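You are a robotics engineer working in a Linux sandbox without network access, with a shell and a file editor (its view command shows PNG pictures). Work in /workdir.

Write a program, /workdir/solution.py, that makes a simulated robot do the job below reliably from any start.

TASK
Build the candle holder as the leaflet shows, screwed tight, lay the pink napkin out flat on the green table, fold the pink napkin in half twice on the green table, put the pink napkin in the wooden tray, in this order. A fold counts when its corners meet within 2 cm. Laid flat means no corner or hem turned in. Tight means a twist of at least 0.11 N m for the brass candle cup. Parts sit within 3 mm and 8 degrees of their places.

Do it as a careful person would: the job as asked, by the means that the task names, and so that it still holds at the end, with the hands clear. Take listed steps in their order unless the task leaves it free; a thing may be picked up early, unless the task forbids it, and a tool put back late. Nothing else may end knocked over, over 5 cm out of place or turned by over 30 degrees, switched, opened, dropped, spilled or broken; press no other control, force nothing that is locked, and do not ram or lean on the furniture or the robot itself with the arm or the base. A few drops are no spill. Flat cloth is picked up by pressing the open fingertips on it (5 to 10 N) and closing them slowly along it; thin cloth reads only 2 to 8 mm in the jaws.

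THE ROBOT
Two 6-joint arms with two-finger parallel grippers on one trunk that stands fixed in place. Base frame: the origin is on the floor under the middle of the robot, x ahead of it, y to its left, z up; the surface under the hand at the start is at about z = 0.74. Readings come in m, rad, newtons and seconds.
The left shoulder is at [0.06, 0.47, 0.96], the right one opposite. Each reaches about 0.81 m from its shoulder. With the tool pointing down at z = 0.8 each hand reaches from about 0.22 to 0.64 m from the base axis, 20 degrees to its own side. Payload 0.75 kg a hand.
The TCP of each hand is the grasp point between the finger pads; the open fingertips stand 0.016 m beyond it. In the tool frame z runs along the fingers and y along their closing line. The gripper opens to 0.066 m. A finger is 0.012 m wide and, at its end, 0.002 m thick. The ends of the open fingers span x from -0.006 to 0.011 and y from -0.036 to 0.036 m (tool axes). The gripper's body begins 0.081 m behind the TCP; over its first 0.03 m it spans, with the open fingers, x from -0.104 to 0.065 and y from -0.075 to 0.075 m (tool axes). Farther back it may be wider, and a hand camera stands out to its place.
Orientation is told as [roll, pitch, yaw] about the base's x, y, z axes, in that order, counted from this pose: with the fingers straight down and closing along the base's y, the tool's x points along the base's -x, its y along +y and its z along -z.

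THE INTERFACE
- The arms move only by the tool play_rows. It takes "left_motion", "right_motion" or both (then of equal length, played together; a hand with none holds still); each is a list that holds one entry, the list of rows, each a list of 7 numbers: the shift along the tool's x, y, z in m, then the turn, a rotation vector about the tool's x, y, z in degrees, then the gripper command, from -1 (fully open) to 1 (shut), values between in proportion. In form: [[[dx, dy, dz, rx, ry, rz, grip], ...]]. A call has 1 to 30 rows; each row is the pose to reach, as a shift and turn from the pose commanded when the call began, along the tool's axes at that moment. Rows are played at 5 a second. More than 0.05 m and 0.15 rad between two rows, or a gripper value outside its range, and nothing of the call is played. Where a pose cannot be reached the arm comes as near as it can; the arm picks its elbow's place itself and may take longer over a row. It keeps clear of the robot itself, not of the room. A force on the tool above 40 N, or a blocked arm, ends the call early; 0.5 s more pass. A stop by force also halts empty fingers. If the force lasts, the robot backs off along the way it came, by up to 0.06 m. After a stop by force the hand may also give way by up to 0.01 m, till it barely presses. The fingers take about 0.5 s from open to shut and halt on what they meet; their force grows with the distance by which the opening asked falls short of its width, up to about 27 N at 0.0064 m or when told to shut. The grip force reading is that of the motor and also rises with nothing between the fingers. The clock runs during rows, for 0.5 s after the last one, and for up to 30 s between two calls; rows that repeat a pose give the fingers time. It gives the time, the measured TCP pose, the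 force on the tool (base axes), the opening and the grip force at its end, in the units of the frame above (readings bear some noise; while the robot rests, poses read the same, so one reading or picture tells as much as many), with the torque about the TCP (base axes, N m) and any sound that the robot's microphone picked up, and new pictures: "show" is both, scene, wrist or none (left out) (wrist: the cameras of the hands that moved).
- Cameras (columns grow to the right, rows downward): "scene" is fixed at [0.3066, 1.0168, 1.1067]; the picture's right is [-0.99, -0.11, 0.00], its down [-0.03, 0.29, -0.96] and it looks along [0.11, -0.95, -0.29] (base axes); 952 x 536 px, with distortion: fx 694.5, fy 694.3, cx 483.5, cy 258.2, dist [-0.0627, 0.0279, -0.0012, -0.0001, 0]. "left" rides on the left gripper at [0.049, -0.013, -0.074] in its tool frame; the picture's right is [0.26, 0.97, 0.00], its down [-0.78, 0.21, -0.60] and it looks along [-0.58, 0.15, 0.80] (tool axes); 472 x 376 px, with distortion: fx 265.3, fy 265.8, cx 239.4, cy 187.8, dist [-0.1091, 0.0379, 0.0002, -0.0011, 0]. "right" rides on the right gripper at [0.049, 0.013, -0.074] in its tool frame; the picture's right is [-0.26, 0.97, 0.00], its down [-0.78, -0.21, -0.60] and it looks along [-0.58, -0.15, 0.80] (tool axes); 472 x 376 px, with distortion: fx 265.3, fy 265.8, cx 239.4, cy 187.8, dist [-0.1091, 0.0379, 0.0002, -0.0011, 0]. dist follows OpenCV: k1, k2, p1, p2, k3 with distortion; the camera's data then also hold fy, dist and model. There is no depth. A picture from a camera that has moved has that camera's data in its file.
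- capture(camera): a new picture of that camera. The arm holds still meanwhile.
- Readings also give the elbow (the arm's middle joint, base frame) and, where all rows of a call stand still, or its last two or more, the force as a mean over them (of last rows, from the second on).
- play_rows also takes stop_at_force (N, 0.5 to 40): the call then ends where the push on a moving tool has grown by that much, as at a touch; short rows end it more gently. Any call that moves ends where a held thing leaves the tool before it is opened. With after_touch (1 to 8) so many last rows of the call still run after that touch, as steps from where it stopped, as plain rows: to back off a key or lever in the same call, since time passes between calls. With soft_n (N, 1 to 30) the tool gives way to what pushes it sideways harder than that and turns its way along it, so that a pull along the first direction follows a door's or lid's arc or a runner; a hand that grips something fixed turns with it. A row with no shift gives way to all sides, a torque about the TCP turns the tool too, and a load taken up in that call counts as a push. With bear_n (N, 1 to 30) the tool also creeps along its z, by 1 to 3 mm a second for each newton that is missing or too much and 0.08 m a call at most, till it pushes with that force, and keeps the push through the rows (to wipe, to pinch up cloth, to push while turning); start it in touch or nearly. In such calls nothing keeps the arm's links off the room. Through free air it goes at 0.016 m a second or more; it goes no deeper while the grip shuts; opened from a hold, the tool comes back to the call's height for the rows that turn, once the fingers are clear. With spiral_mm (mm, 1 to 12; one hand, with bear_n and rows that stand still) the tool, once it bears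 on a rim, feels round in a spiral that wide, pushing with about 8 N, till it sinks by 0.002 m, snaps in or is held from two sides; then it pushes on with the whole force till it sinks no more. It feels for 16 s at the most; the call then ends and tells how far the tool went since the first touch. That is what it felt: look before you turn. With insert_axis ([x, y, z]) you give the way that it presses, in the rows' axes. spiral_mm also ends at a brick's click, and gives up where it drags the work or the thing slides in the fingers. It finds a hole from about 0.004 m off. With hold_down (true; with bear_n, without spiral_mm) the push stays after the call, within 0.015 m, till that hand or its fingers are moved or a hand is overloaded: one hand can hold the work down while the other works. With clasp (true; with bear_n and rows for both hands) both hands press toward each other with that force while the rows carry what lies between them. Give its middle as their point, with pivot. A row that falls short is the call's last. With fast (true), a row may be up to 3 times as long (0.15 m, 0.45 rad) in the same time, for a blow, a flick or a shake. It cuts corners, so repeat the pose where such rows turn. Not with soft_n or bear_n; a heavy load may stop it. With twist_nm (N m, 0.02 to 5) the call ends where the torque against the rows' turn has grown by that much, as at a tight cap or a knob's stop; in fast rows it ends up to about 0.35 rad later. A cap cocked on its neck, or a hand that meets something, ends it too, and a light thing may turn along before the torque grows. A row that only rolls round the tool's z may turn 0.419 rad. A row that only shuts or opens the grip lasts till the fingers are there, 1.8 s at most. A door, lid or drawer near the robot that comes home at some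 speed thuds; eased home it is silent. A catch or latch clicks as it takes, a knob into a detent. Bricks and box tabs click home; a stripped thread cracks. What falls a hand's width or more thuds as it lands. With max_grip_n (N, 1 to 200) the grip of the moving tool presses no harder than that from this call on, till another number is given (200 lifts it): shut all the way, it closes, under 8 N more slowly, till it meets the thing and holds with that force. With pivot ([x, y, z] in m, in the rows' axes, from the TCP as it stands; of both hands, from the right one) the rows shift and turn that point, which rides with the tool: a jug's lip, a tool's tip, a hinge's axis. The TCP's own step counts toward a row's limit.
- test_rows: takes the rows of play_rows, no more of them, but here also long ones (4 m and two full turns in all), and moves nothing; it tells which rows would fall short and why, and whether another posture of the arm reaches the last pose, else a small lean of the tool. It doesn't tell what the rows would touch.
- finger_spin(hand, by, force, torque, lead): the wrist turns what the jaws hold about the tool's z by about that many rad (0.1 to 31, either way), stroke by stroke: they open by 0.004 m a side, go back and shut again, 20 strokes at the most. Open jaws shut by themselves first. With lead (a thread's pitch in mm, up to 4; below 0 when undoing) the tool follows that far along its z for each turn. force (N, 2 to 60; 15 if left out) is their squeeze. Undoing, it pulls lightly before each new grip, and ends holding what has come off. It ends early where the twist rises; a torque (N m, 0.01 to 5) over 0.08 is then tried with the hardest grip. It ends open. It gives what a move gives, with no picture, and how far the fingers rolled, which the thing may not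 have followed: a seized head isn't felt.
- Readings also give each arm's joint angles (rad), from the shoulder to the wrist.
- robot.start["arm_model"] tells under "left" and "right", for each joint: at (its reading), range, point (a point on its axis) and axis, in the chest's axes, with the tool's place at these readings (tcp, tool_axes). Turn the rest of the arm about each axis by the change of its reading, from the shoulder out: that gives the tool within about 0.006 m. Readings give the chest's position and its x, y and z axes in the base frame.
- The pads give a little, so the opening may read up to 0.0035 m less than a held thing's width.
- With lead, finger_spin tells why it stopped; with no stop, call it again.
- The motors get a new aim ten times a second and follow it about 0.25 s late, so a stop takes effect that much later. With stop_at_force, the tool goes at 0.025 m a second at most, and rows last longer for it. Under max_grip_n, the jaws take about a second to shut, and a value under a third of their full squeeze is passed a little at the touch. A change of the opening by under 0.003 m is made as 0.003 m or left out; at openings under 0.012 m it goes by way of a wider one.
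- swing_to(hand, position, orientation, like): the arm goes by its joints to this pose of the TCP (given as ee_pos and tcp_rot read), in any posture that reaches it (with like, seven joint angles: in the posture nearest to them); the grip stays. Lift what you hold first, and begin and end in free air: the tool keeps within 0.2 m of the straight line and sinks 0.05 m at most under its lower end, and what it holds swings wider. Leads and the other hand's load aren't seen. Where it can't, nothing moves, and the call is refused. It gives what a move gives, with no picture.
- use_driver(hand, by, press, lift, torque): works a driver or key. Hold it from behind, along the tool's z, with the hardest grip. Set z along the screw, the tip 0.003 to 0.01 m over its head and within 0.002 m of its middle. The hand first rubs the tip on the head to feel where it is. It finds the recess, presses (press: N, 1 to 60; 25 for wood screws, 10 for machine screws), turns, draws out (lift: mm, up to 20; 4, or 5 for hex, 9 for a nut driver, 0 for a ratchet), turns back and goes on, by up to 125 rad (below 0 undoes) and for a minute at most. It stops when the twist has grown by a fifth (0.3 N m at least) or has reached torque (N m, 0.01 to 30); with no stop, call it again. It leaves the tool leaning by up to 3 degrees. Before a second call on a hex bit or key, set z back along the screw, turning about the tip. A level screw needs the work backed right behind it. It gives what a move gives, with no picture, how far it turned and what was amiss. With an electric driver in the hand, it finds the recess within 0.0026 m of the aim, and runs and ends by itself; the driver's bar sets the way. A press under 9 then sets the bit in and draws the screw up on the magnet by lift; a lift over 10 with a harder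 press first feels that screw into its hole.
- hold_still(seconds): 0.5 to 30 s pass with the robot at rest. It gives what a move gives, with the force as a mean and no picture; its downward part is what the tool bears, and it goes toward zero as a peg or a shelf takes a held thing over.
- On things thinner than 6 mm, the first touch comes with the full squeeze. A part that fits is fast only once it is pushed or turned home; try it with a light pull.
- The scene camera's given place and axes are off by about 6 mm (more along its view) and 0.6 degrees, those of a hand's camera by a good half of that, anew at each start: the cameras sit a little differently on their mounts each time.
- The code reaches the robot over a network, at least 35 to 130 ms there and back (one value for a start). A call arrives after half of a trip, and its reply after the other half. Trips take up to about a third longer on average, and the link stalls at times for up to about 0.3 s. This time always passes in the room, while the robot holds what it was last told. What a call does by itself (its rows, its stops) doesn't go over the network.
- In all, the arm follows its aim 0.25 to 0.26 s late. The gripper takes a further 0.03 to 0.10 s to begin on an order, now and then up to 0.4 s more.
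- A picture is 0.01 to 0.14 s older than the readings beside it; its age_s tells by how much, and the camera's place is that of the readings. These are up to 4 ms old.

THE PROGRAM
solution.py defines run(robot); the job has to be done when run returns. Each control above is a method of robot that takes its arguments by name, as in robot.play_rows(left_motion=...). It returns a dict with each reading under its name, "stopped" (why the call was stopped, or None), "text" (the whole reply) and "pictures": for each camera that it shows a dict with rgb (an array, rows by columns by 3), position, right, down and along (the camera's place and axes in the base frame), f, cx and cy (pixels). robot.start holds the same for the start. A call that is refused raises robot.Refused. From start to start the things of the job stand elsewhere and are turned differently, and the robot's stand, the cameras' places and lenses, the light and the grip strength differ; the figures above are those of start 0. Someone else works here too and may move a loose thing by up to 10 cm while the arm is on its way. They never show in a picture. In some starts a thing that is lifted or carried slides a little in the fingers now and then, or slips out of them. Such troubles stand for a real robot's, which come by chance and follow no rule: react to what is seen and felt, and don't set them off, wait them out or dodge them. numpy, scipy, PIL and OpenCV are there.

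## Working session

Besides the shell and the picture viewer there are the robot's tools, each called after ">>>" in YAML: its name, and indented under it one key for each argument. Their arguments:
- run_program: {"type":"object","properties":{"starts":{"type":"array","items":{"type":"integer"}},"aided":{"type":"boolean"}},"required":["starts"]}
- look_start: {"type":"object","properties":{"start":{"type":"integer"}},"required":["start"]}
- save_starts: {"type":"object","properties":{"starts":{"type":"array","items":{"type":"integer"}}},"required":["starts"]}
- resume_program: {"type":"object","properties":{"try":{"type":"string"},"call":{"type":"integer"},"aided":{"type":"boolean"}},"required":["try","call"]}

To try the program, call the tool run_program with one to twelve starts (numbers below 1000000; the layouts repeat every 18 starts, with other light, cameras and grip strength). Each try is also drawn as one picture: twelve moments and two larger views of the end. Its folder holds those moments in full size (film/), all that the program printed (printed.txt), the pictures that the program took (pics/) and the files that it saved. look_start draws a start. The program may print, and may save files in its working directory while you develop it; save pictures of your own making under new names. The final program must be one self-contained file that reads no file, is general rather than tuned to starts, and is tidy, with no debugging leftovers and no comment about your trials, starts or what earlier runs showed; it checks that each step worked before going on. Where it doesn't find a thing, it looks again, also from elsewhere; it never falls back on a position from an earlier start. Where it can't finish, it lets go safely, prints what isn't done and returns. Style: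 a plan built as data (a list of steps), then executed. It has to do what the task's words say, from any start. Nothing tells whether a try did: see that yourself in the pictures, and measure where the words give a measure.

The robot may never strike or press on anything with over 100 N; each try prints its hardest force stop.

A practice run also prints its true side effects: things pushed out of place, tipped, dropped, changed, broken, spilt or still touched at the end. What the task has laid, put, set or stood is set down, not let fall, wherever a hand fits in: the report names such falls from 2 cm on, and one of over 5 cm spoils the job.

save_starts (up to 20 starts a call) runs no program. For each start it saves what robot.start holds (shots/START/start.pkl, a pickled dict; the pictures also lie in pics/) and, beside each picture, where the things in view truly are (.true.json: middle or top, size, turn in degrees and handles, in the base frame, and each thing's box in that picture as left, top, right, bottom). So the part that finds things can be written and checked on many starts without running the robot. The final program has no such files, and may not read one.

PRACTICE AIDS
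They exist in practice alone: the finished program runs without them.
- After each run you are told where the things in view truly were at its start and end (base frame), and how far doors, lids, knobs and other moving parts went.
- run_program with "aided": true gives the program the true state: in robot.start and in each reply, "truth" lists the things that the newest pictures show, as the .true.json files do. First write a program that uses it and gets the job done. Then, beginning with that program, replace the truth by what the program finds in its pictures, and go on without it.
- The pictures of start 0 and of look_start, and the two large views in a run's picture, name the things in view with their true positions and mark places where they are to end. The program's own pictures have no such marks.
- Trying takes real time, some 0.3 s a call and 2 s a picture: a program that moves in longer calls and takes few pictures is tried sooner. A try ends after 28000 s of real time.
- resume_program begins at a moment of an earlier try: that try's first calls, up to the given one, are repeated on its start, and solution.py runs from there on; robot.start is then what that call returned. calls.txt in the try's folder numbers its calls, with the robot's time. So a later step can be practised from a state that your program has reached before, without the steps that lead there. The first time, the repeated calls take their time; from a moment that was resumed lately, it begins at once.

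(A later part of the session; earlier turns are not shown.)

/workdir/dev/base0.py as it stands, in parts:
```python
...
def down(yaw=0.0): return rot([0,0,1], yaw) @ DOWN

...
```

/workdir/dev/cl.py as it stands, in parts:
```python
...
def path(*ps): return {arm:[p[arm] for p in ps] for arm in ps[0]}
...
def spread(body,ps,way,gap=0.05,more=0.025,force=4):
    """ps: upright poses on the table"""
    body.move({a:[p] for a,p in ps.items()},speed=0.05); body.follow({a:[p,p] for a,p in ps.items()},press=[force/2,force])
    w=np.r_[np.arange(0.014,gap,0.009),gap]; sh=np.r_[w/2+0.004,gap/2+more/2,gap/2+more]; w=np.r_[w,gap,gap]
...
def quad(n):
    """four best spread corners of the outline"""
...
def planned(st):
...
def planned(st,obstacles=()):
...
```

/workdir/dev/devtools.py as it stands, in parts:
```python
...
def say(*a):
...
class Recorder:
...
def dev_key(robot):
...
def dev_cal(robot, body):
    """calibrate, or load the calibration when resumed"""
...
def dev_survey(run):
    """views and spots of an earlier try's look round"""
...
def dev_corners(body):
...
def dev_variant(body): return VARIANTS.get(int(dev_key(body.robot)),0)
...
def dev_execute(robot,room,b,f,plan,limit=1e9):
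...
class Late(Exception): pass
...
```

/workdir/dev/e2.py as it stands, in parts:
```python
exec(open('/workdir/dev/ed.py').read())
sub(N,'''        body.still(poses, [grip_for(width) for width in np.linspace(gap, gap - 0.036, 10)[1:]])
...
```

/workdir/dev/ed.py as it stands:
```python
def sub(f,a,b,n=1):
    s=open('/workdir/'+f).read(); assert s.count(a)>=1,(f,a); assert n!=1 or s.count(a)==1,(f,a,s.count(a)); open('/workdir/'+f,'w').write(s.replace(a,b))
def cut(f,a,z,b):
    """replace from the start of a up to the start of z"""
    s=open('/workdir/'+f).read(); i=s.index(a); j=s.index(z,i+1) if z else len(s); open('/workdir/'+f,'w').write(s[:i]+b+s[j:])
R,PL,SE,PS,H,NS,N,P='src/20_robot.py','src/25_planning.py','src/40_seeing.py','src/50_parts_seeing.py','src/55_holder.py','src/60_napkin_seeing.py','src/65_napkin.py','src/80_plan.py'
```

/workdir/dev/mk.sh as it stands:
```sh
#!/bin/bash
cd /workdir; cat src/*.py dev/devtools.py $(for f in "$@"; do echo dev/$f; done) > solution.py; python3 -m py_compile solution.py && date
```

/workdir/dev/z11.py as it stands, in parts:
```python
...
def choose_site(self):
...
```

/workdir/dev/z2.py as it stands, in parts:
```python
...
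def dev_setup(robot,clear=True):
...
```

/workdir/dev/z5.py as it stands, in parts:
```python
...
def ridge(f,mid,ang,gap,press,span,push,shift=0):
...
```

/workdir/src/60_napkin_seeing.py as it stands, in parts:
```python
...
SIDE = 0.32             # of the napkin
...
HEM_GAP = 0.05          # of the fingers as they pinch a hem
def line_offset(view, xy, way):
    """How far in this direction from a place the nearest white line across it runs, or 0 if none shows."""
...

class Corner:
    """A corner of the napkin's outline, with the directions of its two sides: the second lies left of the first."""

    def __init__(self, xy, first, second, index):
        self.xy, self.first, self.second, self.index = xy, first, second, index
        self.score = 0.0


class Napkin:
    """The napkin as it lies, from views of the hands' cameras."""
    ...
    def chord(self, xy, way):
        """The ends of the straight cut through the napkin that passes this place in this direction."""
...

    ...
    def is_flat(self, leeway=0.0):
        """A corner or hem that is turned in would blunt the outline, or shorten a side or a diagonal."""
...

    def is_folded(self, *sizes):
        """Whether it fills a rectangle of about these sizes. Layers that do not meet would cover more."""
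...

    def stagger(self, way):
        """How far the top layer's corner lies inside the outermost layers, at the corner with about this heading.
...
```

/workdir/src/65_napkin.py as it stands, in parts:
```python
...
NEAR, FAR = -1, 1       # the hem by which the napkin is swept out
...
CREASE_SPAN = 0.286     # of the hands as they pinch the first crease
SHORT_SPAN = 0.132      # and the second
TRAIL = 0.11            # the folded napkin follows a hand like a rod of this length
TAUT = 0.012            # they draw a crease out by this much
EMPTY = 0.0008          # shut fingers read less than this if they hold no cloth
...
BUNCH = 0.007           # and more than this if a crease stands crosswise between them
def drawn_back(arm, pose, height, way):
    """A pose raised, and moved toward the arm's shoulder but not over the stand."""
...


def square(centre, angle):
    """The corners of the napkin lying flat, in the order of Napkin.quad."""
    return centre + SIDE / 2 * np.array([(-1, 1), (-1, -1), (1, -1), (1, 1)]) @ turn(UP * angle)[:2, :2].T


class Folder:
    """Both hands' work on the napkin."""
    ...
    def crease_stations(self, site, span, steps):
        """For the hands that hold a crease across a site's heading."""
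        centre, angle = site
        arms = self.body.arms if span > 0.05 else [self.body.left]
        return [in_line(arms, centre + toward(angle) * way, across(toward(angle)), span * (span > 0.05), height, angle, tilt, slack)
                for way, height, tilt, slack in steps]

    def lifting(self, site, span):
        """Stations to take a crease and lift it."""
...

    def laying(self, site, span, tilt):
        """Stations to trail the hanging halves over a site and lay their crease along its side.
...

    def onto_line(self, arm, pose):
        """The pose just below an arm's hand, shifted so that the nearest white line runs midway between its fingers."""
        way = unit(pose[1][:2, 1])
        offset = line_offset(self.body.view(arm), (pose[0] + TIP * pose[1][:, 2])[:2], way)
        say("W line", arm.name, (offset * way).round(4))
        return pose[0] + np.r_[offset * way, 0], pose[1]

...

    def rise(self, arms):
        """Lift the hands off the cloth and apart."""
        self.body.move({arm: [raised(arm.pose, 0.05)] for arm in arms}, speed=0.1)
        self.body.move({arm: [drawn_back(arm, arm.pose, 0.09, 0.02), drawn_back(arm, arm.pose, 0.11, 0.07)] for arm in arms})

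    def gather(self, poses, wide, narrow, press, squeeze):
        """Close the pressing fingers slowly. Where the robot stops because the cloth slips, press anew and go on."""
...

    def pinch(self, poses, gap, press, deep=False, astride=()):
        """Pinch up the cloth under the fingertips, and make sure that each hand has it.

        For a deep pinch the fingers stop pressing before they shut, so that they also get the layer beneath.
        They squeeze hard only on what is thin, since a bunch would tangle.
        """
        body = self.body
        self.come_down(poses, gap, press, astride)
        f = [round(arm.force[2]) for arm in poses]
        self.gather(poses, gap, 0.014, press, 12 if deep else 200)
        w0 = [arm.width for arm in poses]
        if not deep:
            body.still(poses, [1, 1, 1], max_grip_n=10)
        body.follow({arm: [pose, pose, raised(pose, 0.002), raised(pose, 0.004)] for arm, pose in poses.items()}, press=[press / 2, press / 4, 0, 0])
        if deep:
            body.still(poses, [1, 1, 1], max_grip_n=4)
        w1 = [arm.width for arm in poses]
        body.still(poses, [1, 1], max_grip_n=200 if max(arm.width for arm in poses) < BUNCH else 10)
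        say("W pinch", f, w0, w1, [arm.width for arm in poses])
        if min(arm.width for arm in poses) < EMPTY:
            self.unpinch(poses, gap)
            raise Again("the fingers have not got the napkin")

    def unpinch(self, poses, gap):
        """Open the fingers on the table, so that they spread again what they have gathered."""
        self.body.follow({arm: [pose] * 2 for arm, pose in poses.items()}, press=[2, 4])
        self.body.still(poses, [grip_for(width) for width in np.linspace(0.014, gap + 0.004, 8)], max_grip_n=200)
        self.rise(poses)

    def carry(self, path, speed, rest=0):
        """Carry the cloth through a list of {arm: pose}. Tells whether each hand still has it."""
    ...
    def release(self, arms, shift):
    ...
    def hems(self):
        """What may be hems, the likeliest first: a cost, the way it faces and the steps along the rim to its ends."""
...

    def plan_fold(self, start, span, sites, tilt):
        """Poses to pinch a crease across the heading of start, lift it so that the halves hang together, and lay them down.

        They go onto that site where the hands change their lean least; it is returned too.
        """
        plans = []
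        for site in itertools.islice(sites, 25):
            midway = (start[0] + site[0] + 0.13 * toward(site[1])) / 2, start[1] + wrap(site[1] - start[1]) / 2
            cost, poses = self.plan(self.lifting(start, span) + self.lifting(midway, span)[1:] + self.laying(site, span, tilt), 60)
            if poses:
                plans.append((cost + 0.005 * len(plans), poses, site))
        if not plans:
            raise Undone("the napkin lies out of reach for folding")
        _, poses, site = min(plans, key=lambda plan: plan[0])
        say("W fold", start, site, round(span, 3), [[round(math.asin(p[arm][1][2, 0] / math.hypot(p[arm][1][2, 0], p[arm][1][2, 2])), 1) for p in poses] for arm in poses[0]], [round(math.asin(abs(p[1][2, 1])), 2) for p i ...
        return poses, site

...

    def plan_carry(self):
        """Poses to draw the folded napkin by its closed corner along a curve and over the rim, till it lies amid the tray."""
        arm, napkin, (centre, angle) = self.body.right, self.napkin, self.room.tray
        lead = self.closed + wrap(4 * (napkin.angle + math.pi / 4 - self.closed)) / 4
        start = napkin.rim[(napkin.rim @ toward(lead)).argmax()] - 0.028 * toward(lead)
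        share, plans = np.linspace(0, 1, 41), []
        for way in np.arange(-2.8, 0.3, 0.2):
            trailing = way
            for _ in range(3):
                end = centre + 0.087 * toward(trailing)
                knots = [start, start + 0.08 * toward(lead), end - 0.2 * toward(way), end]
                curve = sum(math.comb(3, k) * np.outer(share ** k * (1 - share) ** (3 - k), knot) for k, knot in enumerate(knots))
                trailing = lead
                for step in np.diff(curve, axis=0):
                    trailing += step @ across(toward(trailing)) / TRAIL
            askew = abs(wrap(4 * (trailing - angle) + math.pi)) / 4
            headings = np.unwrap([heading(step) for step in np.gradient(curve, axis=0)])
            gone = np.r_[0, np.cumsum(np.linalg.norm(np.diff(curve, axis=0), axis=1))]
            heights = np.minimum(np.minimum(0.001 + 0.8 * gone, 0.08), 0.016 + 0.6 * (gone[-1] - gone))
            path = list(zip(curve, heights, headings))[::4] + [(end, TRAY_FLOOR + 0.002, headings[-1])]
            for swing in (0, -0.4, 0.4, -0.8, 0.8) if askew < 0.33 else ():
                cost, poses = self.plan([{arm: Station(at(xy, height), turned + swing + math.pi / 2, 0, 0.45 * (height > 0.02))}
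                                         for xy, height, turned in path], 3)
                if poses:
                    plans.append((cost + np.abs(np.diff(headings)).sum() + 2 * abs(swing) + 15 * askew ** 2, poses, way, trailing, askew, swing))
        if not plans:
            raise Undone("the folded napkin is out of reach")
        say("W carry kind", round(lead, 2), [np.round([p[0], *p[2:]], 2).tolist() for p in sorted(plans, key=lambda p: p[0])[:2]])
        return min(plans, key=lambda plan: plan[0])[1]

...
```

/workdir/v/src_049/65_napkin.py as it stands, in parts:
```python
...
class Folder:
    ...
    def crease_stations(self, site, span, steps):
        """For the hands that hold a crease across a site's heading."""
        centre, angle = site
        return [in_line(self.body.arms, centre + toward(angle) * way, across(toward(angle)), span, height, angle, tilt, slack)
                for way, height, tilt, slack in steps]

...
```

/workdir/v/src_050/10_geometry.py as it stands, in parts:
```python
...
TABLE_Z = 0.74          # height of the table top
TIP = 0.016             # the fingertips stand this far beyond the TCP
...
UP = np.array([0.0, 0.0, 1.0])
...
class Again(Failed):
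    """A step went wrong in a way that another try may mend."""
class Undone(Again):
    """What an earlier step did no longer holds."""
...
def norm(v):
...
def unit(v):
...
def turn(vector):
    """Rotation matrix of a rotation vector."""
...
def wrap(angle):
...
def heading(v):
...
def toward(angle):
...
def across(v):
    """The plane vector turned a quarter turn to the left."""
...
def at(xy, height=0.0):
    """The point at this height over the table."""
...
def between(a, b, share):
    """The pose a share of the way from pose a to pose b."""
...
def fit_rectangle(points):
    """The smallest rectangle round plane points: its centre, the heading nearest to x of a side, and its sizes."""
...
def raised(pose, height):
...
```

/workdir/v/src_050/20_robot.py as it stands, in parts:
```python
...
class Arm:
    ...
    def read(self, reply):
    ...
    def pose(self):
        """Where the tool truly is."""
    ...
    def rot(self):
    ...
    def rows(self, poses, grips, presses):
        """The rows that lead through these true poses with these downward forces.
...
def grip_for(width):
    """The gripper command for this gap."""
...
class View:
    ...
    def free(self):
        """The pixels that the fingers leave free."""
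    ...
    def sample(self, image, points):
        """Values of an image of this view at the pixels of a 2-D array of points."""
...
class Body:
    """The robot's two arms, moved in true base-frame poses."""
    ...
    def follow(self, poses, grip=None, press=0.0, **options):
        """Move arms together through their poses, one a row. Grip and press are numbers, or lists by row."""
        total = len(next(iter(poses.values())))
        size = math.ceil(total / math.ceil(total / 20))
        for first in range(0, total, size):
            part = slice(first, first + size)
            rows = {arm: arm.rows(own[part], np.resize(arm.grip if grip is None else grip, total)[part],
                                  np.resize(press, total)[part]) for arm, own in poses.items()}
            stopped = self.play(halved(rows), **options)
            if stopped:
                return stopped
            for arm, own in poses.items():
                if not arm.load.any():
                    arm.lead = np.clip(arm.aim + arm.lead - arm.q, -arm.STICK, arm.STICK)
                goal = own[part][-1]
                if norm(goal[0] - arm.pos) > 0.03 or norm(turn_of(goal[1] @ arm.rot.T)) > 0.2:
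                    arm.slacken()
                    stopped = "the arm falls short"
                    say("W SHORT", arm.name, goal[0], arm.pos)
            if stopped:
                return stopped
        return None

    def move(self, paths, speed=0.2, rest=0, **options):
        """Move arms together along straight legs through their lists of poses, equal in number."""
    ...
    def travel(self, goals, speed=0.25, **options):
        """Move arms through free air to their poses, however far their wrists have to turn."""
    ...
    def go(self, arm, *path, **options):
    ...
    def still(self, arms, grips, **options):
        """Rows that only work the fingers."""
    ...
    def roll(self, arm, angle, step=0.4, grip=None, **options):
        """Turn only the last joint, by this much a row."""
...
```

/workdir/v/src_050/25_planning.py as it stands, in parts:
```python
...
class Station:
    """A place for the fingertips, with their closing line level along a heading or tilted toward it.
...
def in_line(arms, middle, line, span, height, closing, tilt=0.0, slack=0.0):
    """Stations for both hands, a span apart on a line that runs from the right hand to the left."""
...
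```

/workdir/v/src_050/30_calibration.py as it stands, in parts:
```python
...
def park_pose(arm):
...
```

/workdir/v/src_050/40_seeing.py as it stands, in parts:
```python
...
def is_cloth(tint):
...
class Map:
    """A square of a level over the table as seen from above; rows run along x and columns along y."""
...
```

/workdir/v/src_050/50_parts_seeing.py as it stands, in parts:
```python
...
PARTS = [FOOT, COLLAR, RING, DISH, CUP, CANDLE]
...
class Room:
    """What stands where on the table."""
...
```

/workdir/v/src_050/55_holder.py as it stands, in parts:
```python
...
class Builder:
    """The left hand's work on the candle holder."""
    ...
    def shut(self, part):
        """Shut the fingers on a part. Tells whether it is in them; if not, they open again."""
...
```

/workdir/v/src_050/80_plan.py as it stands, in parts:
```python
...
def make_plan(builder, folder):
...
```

```bash
cd /workdir; cp -r src v/src_053; python3 - <<'E'
exec(open('/workdir/dev/ed.py').read())
sub(R,'''        """Move arms together through their poses, one a row. Grip and press are numbers, or lists by row."""
        total = len(next(iter(poses.values())))
''','''        """Move arms together through their poses, one a row. Grip and press are numbers or lists by row, for all or by arm."""
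        def by_row(values, arm):
            return np.resize(values[arm] if isinstance(values, dict) else values, total)[part]

        total = len(next(iter(poses.values())))
''')
sub(R,'''            rows = {arm: arm.rows(own[part], np.resize(arm.grip if grip is None else grip, total)[part],
                                  np.resize(press, total)[part]) for arm, own in poses.items()}
''','''            rows = {arm: arm.rows(own[part], by_row(arm.grip if grip is None else grip, arm), by_row(press, arm))
                    for arm, own in poses.items()}
''')
sub(NS,'''class Corner:
''','''def edge_offset(view, xy, way):
    """How far in this direction from a place the cloth ends, or 0 if that does not show."""
    offsets = np.arange(-0.02, 0.0201, 0.001)
    places = xy + offsets[:, None, None] * way + offsets[:, None] * across(way)
    points = np.dstack([places, np.full(places.shape[:2], TABLE_Z + 0.003)])
    votes = (view.sample(view.free.astype(np.float32), points) > 0.99) * (2.0 * is_cloth(view.sample(view.tint, points)) - 1)
    return offsets[(votes.sum(1).cumsum() - 2e4 * offsets ** 2).argmax()]


class Corner:
''')
sub(N,'''        arms = self.body.arms if span > 0.05 else [self.body.left]
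        return [in_line(arms, centre + toward(angle) * way, across(toward(angle)), span * (span > 0.05), height, angle, tilt, slack)
''','''        return [in_line(self.body.arms, centre + toward(angle) * way, across(toward(angle)), span, height, angle, tilt, slack)
''')
cut(N,'    def onto_line(','    def rise(','''    def onto_line(self, arm, pose, edge):
        """The pose just below a hand, shifted so that the nearest white line runs midway between its fingers.

        If the way from there to the cloth's edge is given, that is made true too.
        """
        view, xy, way = self.body.view(arm), (pose[0] + TIP * pose[1][:, 2])[:2], unit(pose[1][:2, 1])
        shift = line_offset(view, xy, way) * way
        if edge is not None:
            shift += edge_offset(view, xy + shift + edge, unit(edge)) * unit(edge)
        say("W line", arm.name, shift.round(4))
        return pose[0] + np.r_[shift, 0], pose[1]

    def come_down(self, poses, gap, press, astride=None):
        """Bring the fingertips down on the cloth from above, and press.

        Astride names the hands that go onto a white line, each with its way to the cloth's edge or None.
        """
        body, astride = self.body, astride or {}
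        body.travel({arm: drawn_back(arm, poses[arm], 0.16, 0.07) if arm in poses else park_pose(arm) for arm in body.arms},
                    grip=grip_for(gap), max_grip_n=200)
        body.move({arm: [drawn_back(arm, pose, 0.14, 0.02), raised(pose, 0.025)] for arm, pose in poses.items()})
        poses.update({arm: self.onto_line(arm, poses[arm], edge) for arm, edge in astride.items()})
        goals, astray = dict(poses), list(poses)
        for again in range(4):
            for arm in astray if again else ():
                poses[arm] = poses[arm][0] + (goals[arm][0] - arm.pos) * [0.8, 0.8, 0], poses[arm][1]
            body.move({arm: [raised(poses[arm], 0.008)] for arm in astray}, speed=0.05)
            if body.follow({arm: [raised(poses[arm], 0.003)] + [poses[arm]] * 3 for arm in astray}, press=[0, 0, press / 2, press]):
                self.rise(poses)
                raise Again("a hand has come down on something")
            astray = [arm for arm in astride if (np.abs((goals[arm][0] - arm.pos) @ arm.rot[:, :2]) > (0.004, 0.0018)).any()]
            if astride: say("W e", [(1000 * (arm.pos - goals[arm][0]) @ arm.rot).round(1) for arm in poses])
            if not astray:
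                break

''')
cut(N,'    def pinch(','    def unpinch(','''    def shut(self, poses, press, deep):
        """Shut the fingers on what they have gathered. They squeeze hard only on what is thin, since a bunch would tangle.

        For a deep pinch they stop pressing before they shut, so that they also get what lies within the ridge.
        """
        body = self.body
        w0 = [arm.width for arm in poses]
        if not deep:
            body.still(poses, [1, 1, 1], max_grip_n=10)
        body.follow({arm: [pose, pose, raised(pose, 0.002), raised(pose, 0.004)] for arm, pose in poses.items()}, press=[press / 2, press / 4, 0, 0])
        if deep:
            body.still(poses, [1, 1, 1], max_grip_n=4)
        w1 = [arm.width for arm in poses]
        body.still(poses, [1, 1], max_grip_n=200 if max(arm.width for arm in poses) < BUNCH else 10)
        say("W pinch", w0, w1, [arm.width for arm in poses])

    def pinch(self, poses, gap, press, crease=False):
        """Pinch up the cloth under the fingertips, for a crease along a white line, and make sure that each hand has it."""
        self.come_down(poses, gap, press, dict.fromkeys(poses if crease else ()))
        self.gather(poses, gap, 0.014, press, 12 if crease else 200)
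        self.shut(poses, press, crease)
        if min(arm.width for arm in poses) < EMPTY or (crease and max(arm.width for arm in poses) > BUNCH):
            self.unpinch(poses, gap)
            raise Again("the fingers have not got the napkin")

    def pinch_layers(self, start, end, way):
        """Pinch a ridge in both layers: with the right hand at their crease, and this way from it with the left at their hems.

        There the lower layer would stick to the table, so the right hand keeps it sliding while the left one closes.
        """
        body, (left, right), planned = self.body, self.body.arms, dict(start)
        inset, press, _, lead = dev_kind(body)
        self.come_down(start, HEM_GAP, 7, {left: HEM_INSET * way, right: -inset * way})
        body.view(left), body.view(right)
        span = norm(left.tip - right.tip)
        self.gather({right: start[right]}, HEM_GAP, 0.014, 7, 12)
        self.shut({right: start[right]}, 7, True)
        if not EMPTY < right.width < BUNCH:
            self.unpinch(start, HEM_GAP)
            raise Again("the fingers have not got the crease")
        end = {arm: (pose[0] + start[arm][0] - planned[arm][0], pose[1]) for arm, pose in end.items()}
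        shares = np.linspace(0, 1, 13)[1:]
        widths = np.interp(shares, (0.25, 1), (HEM_GAP, 0.014))
        paths = {arm: [between(start[arm], end[arm], share) for share in shares] for arm in body.arms}
        paths[right] = [(pos + np.r_[-min(4 * share, 1) * lead * way, 0.004], rot) for share, (pos, rot) in zip(shares, paths[right])]
        for _ in range(4):
            first = (widths > left.width + 0.002).sum()
            stopped = body.follow({arm: path[first:] for arm, path in paths.items()}, press={left: press, right: 0},
                                  grip={left: [grip_for(width) for width in widths[first:]], right: 1}, max_grip_n=200)
            say("W slid", stopped, [(1000 * (arm.pos - paths[arm][-1][0])).round() for arm in body.arms], [arm.force.round() for arm in body.arms], left.width, right.width, round(1000 * (norm(left.tip - right.tip) - span)))
            if not stopped or left.width < 0.017:
                break
        body.go(right, (right.pos + np.r_[0.003 * way, 0], right.rot), speed=0.05)
        body.view(left)
        self.shut({left: end[left]}, press, True)
        body.view(left)
        say("W held", left.width, right.width, dev_corners(body))
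        if min(left.width, right.width) < EMPTY or left.width > BUNCH:
            self.unpinch(end, HEM_GAP)
            raise Again("the fingers have not got both layers")
        return span

''')
cut(N,'    def plan_fold(','    def plan_carry(','''    def plan_fold(self, taking, start, span, sites, tilt):
        """Poses to take a crease, lift it at start so that the halves hang together, and lay them down.

        They go onto that site where the hands change their lean least; it is returned too.
        """
        plans = []
        for site in itertools.islice(sites, 25):
            midway = (start[0] + site[0] + 0.13 * toward(site[1])) / 2, start[1] + wrap(site[1] - start[1]) / 2
            cost, poses = self.plan(taking + self.lifting(start, span) + self.lifting(midway, span)[1:] + self.laying(site, span, tilt), 60)
            if poses:
                plans.append((cost + 0.005 * len(plans), poses, site))
        if not plans:
            raise Undone("the napkin lies out of reach for folding")
        _, poses, site = min(plans, key=lambda plan: plan[0])
        say("W fold", start, site, round(span, 3), [[round(math.asin(p[arm][1][2, 0] / math.hypot(p[arm][1][2, 0], p[arm][1][2, 2])), 1) for p in poses] for arm in poses[0]], [round(math.asin(abs(p[1][2, 1])), 2) for p in poses[-1].values()])
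        return poses, site

    def lay(self, poses, site):
        """Lift the crease that the hands hold and lay the halves down. Returns the napkin as it then lies."""
        self.swept += [NEAR, NEAR]
        self.carry(poses[:-2], 0.12, rest=3)
        self.carry(poses[-2:], 0.1)
        self.release(self.body.arms, -0.025 * toward(site[1]))
        return self.look(site[0])

    def fold_once(self):
        """Fold the far half onto the near one, and lay them aslant, so that both hands reach the next crease."""
        def work(site):
            return ([self.lifting((site[0] + [0.004, stray], site[1] - math.pi / 2), SHORT_SPAN) for stray in (-0.014, 0.014)]
                    + [self.laying(site, CREASE_SPAN, 0.55)])

        if not self.napkin.is_flat(self.leeway + 0.004):
            raise Undone("the napkin does not lie flat")
        near_left, near_right, far_right, far_left = quad = self.napkin.quad
        line = unit(near_left + far_left - near_right - far_right)
        middle = np.mean(self.napkin.chord(quad.mean(0), line), 0)
        sites = self.sites((SIDE / 4, SIDE / 2), 0.05, [(0.455, 0.075, 0.28)], work)
        poses, site = self.plan_fold([], (middle, heading(line) - math.pi / 2), CREASE_SPAN, sites, 0.55)
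        self.pinch(poses[0], HEM_GAP, 7, crease=True)
        if not self.lay(poses[1:], site).is_folded(SIDE / 2, SIDE):
            raise Undone("the halves of the napkin do not meet")

    def fold_again(self):
        """Fold both layers in half, and lay them with their closed corner in reach of the right hand."""
        def work(site):
            lead = site[1] - 0.75 * math.pi
            return [[{self.body.right: Station(at(site[0] + 0.085 * toward(lead) + 0.008, 0.001), lead + math.pi / 2)}],
                    self.laying(site, span, 0.85)]

        napkin, way, angle = self.napkin, toward(self.napkin.angle), self.napkin.angle - math.pi / 2
        if not napkin.is_folded(SIDE / 2, SIDE) or napkin.sizes[0] > napkin.sizes[1]:
            raise Undone("the napkin does not lie folded in half")
        inset, _, slide, _ = dev_kind(self.body)
        crease, hem = napkin.chord(napkin.centre, way) + np.outer((inset, -HEM_INSET), way)
        middle, span = (crease + hem) / 2, norm(hem - crease)
        sites = self.sites((SIDE / 4, SIDE / 4), 0.05, [(0.45, 0.02, -0.8)], work)
        poses, site = self.plan_fold(self.lifting((middle, angle), span)[:1], (middle - slide * way, angle), span, sites, 0.85)
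        wider = self.pinch_layers(*poses[:2], way) - span
        self.closed = site[1] - 0.75 * math.pi
        napkin = self.lay([spread(both, wider) for both in poses[2:]], site)
        say("W stagger", (1000 * napkin.stagger(self.closed + math.pi)).round(), "wider", round(wider, 4))
        if not napkin.is_folded(SIDE / 2, SIDE / 2):
            raise Undone("the corners of the napkin do not meet")

''')
sub(N,'''def square(centre''','''def spread(poses, way):
    """The poses of both hands, with their fingertips this much farther apart."""
    tips = {arm: pos + TIP * rot[:, 2] for arm, (pos, rot) in poses.items()}
    middle = sum(tips.values()) / 2
    return {arm: (pos + way / 2 * unit(tips[arm] - middle), rot) for arm, (pos, rot) in poses.items()}


def square(centre''')
sub(N,'SHORT_SPAN = 0.132      # and the second\n','SHORT_SPAN = 0.138      # and the second\nHEM_INSET = 0.02        # how far inside the hems the second is pinched\n')
E
cat > dev/z12.py <<'E'
KEYS=[4,22,40,58,76,94,112,130,11,29,47,1]
#      inset press slide lead
KINDS=[(0.005,5,0.048,0.012),(0.005,7,0.06,0.02),(0.002,4,0.06,0.016)]
VARIANTS=dict(zip(KEYS,[0,1,2,0,1,2,0,1,2,0,1,2]))
def dev_kind(body): return KINDS[dev_variant(body)]
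def run(robot):
    robot,body,room,b,f=dev_setup(robot)
    f.swept=[FAR,FAR]
    plan=make_plan(b,f)[9:13]; act=plan[-1].action
    def more():
        try: act()
        finally:
            if time.time()-robot.t0>560: raise Late()
        raise Undone('more samples')
    plan[-1].action=more
    dev_execute(robot,room,b,f,plan,850)
E
cat > dev/z0d.py <<'E'
def run(robot):
    robot=Recorder(robot); body=Body(robot); dev_cal(robot,body)
    views,spots=dev_survey(os.environ['RUN']); room=Room(views,spots); f=Folder(body,room,views); b=Builder(body,room)
    body.move({arm:[park_pose(arm)] for arm in body.arms})
    room.built=list(PARTS); room.places={p:np.array([0.4,room.tray[0][1]+0.72]) for p in PARTS}
    f.choose_site(); f.look(); robot.limit=1e9
    def shape(c,a,hx,hy):
        n=Napkin.__new__(Napkin); n.quad=c+np.array([(-1,1),(-1,-1),(1,-1),(1,1)])*(hx,hy)@turn(UP*a)[:2,:2].T; n.area=4*hx*hy; n.middle,n.angle,n.sizes=fit_rectangle(n.quad); n.centre=c
        n.rim=np.concatenate([np.linspace(p,q,int(norm(p-q)*1000),endpoint=False) for p,q in zip(n.quad,np.roll(n.quad,-1,0))]); n.corners=[]; n.map=Map.__new__(Map); n.map.step=0.001
        n.chord=lambda xy,w:(lambda h:(xy-((xy-c)@w+h)*w,xy+(h-(xy-c)@w)*w))(hx if abs(w@toward(a))>0.7 else hy)
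        n.is_flat=lambda l=0:True; n.stagger=lambda w:np.zeros(2); f.napkin=n; return n
    look=f.look; shape(*f.site,0.16,0.16); S=[]; pf=f.lay
    f.lay=lambda p,s:(S.append(s),pf(p,s))[1]
    f.look=lambda c=None:(look(),shape(S[0][0]+[0.004,-0.004],S[0][1]-0.06,0.082,0.163))[1]
    f.fold_once()
    for k in range(len(KINDS)):
        VARIANTS[int(dev_key(robot))]=k
        try: f.fold_again()
        except Again as e: say('W',e)
E
dev/mk.sh z2.py z12.py z0d.py; time RUN=038_start11 VAR=0 python3 dev/fake.py 038_start11 2,3,5,6,8,9,17,19,21,22 2>&1 | grep -E '!!!|Error|^W|File' | cut -c1-220
```

```text
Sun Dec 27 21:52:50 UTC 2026
W site (array([0.412, 0.   ]), 0.0)
W fold (array([0.412, 0.   ]), 0.0) (array([0.4425, 0.075 ]), 0.18000000000000002) 0.286 [[-0.0, -0.0, -0.0, -0.0, -0.0, -0.0, -0.0], [-0.1, -0.1, -0.1, -0.1, -0.1, -0.1, -0.1]] [0.55, 0.55]
W line left [0. 0.]
W line right [-0.  0.]
W e [array([ 2.8, -3.1,  1.4]), array([2.5, 2.6, 1.8])]
W e [array([-0.6,  0.6,  1.3]), array([ 0.1, -0.1,  1.9])]
W pinch [np.float64(0.014), np.float64(0.014)] [0.002, 0.002] [0.002, 0.002]
W carried [0.002, 0.002] [[436, 31, 1], [473, -26, 8], [392, -87, 1], [309, 135, 1]]
W carried [0.002, 0.002] [[436, 31, 1], [473, -26, 8], [392, -87, 1], [309, 135, 1]]
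W fold (array([0.3914, 0.0644]), -1.4507963020915005) (array([0.45 , 0.036]), -0.9) 0.139 [[-0.1, -0.1, -0.1, -0.0, -0.0, -0.0, 0.1, 0.1], [0.3, 0.2, 0.2, 0.2, 0.2, 0.2, 0.2, 0.2]] [0.7, 0.4]
W line left [-0.0217  0.0125]
W line right [-0.0182 -0.0158]
W e [array([3.2, 3.1, 2. ]), array([-3.3,  3.7,  0.9])]
W e [array([ 0.4, -0.2,  2.1]), array([-1.3, -0. ,  1.5])]
W pinch [np.float64(0.014)] [0.002] [0.002]
W slid None [array([-2.,  2., -2.]), array([0., 1., 1.])] [array([ 1., -0., -0.]), array([ 0., -0., -1.])] 0.014 0.002 8
W pinch [np.float64(0.014)] [0.002] [0.002]
W held 0.002 0.002 [[436, 31, 1], [473, -26, 8], [392, -87, 1], [309, 135, 1]]
W carried [0.002, 0.002] [[436, 31, 1], [473, -26, 8], [392, -87, 1], [309, 135, 1]]
W carried [0.002, 0.002] [[436, 31, 1], [473, -26, 8], [392, -87, 1], [309, 135, 1]]
W stagger [0. 0.] wider 0.0093
W the corners of the napkin do not meet
W fold (array([0.3795, 0.0629]), -1.4507963020915005) (array([0.45 , 0.036]), -0.9) 0.139 [[-0.1, -0.0, -0.0, -0.0, -0.0, -0.0, 0.1, 0.1], [0.3, 0.1, 0.1, 0.1, 0.1, 0.1, 0.1, 0.1]] [0.7, 0.25]
W line left [-0.0217  0.0125]
W line right [-0.0182 -0.0158]
W e [array([3.2, 3.1, 2. ]), array([-3.3,  3.7,  0.9])]
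W e [array([ 0.4, -0.2,  2.1]), array([-1.2, -0. ,  1.5])]
W pinch [np.float64(0.014)] [0.002] [0.002]
W slid None [array([-3.,  3., -1.]), array([0., 1., 1.])] [array([ 1., -0., -0.]), array([ 0., -0., -1.])] 0.014 0.002 16
W pinch [np.float64(0.014)] [0.002] [0.002]
W held 0.002 0.002 [[436, 31, 1], [473, -26, 8], [392, -87, 1], [309, 135, 1]]
W carried [0.002, 0.002] [[436, 31, 1], [473, -26, 8], [392, -87, 1], [309, 135, 1]]
W carried [0.002, 0.002] [[436, 31, 1], [473, -26, 8], [392, -87, 1], [309, 135, 1]]
W stagger [0. 0.] wider 0.0092
W the corners of the napkin do not meet
W fold (array([0.378 , 0.0627]), -1.4507963020915005) (array([0.45 , 0.036]), -0.9) 0.142 [[-0.1, -0.0, -0.0, -0.0, -0.0, -0.0, 0.1, 0.1], [0.2, 0.1, 0.1, 0.1, 0.1, 0.1, 0.1, 0.1]] [0.7, 0.25]
W line left [-0.0217  0.0125]
W line right [-0.0182 -0.0158]
W e [array([3.2, 3. , 1.9]), array([-2.8,  3.4,  1.1])]
W e [array([ 0.5, -0. ,  2.1]), array([-0.9,  0.2,  1.4])]
W pinch [np.float64(0.014)] [0.002] [0.002]
W slid None [array([-1.,  1., -1.]), array([0., 1., 1.])] [array([ 1., -0., -0.]), array([ 0., -0., -1.])] 0.014 0.002 13
W pinch [np.float64(0.014)] [0.002] [0.002]
W held 0.002 0.002 [[436, 31, 1], [473, -26, 8], [392, -87, 1], [309, 135, 1]]
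W carried [0.002, 0.002] [[436, 31, 1], [473, -26, 8], [392, -87, 1], [309, 135, 1]]
W carried [0.002, 0.002] [[436, 31, 1], [473, -26, 8], [392, -87, 1], [309, 135, 1]]
W stagger [0. 0.] wider 0.0091
W the corners of the napkin do not meet
real	0m52.247s
user	0m53.479s
sys	0m2.700s
```

```bash
cd /workdir; dev/mk.sh z2.py z12.py
```

```text
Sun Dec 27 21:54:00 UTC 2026
```

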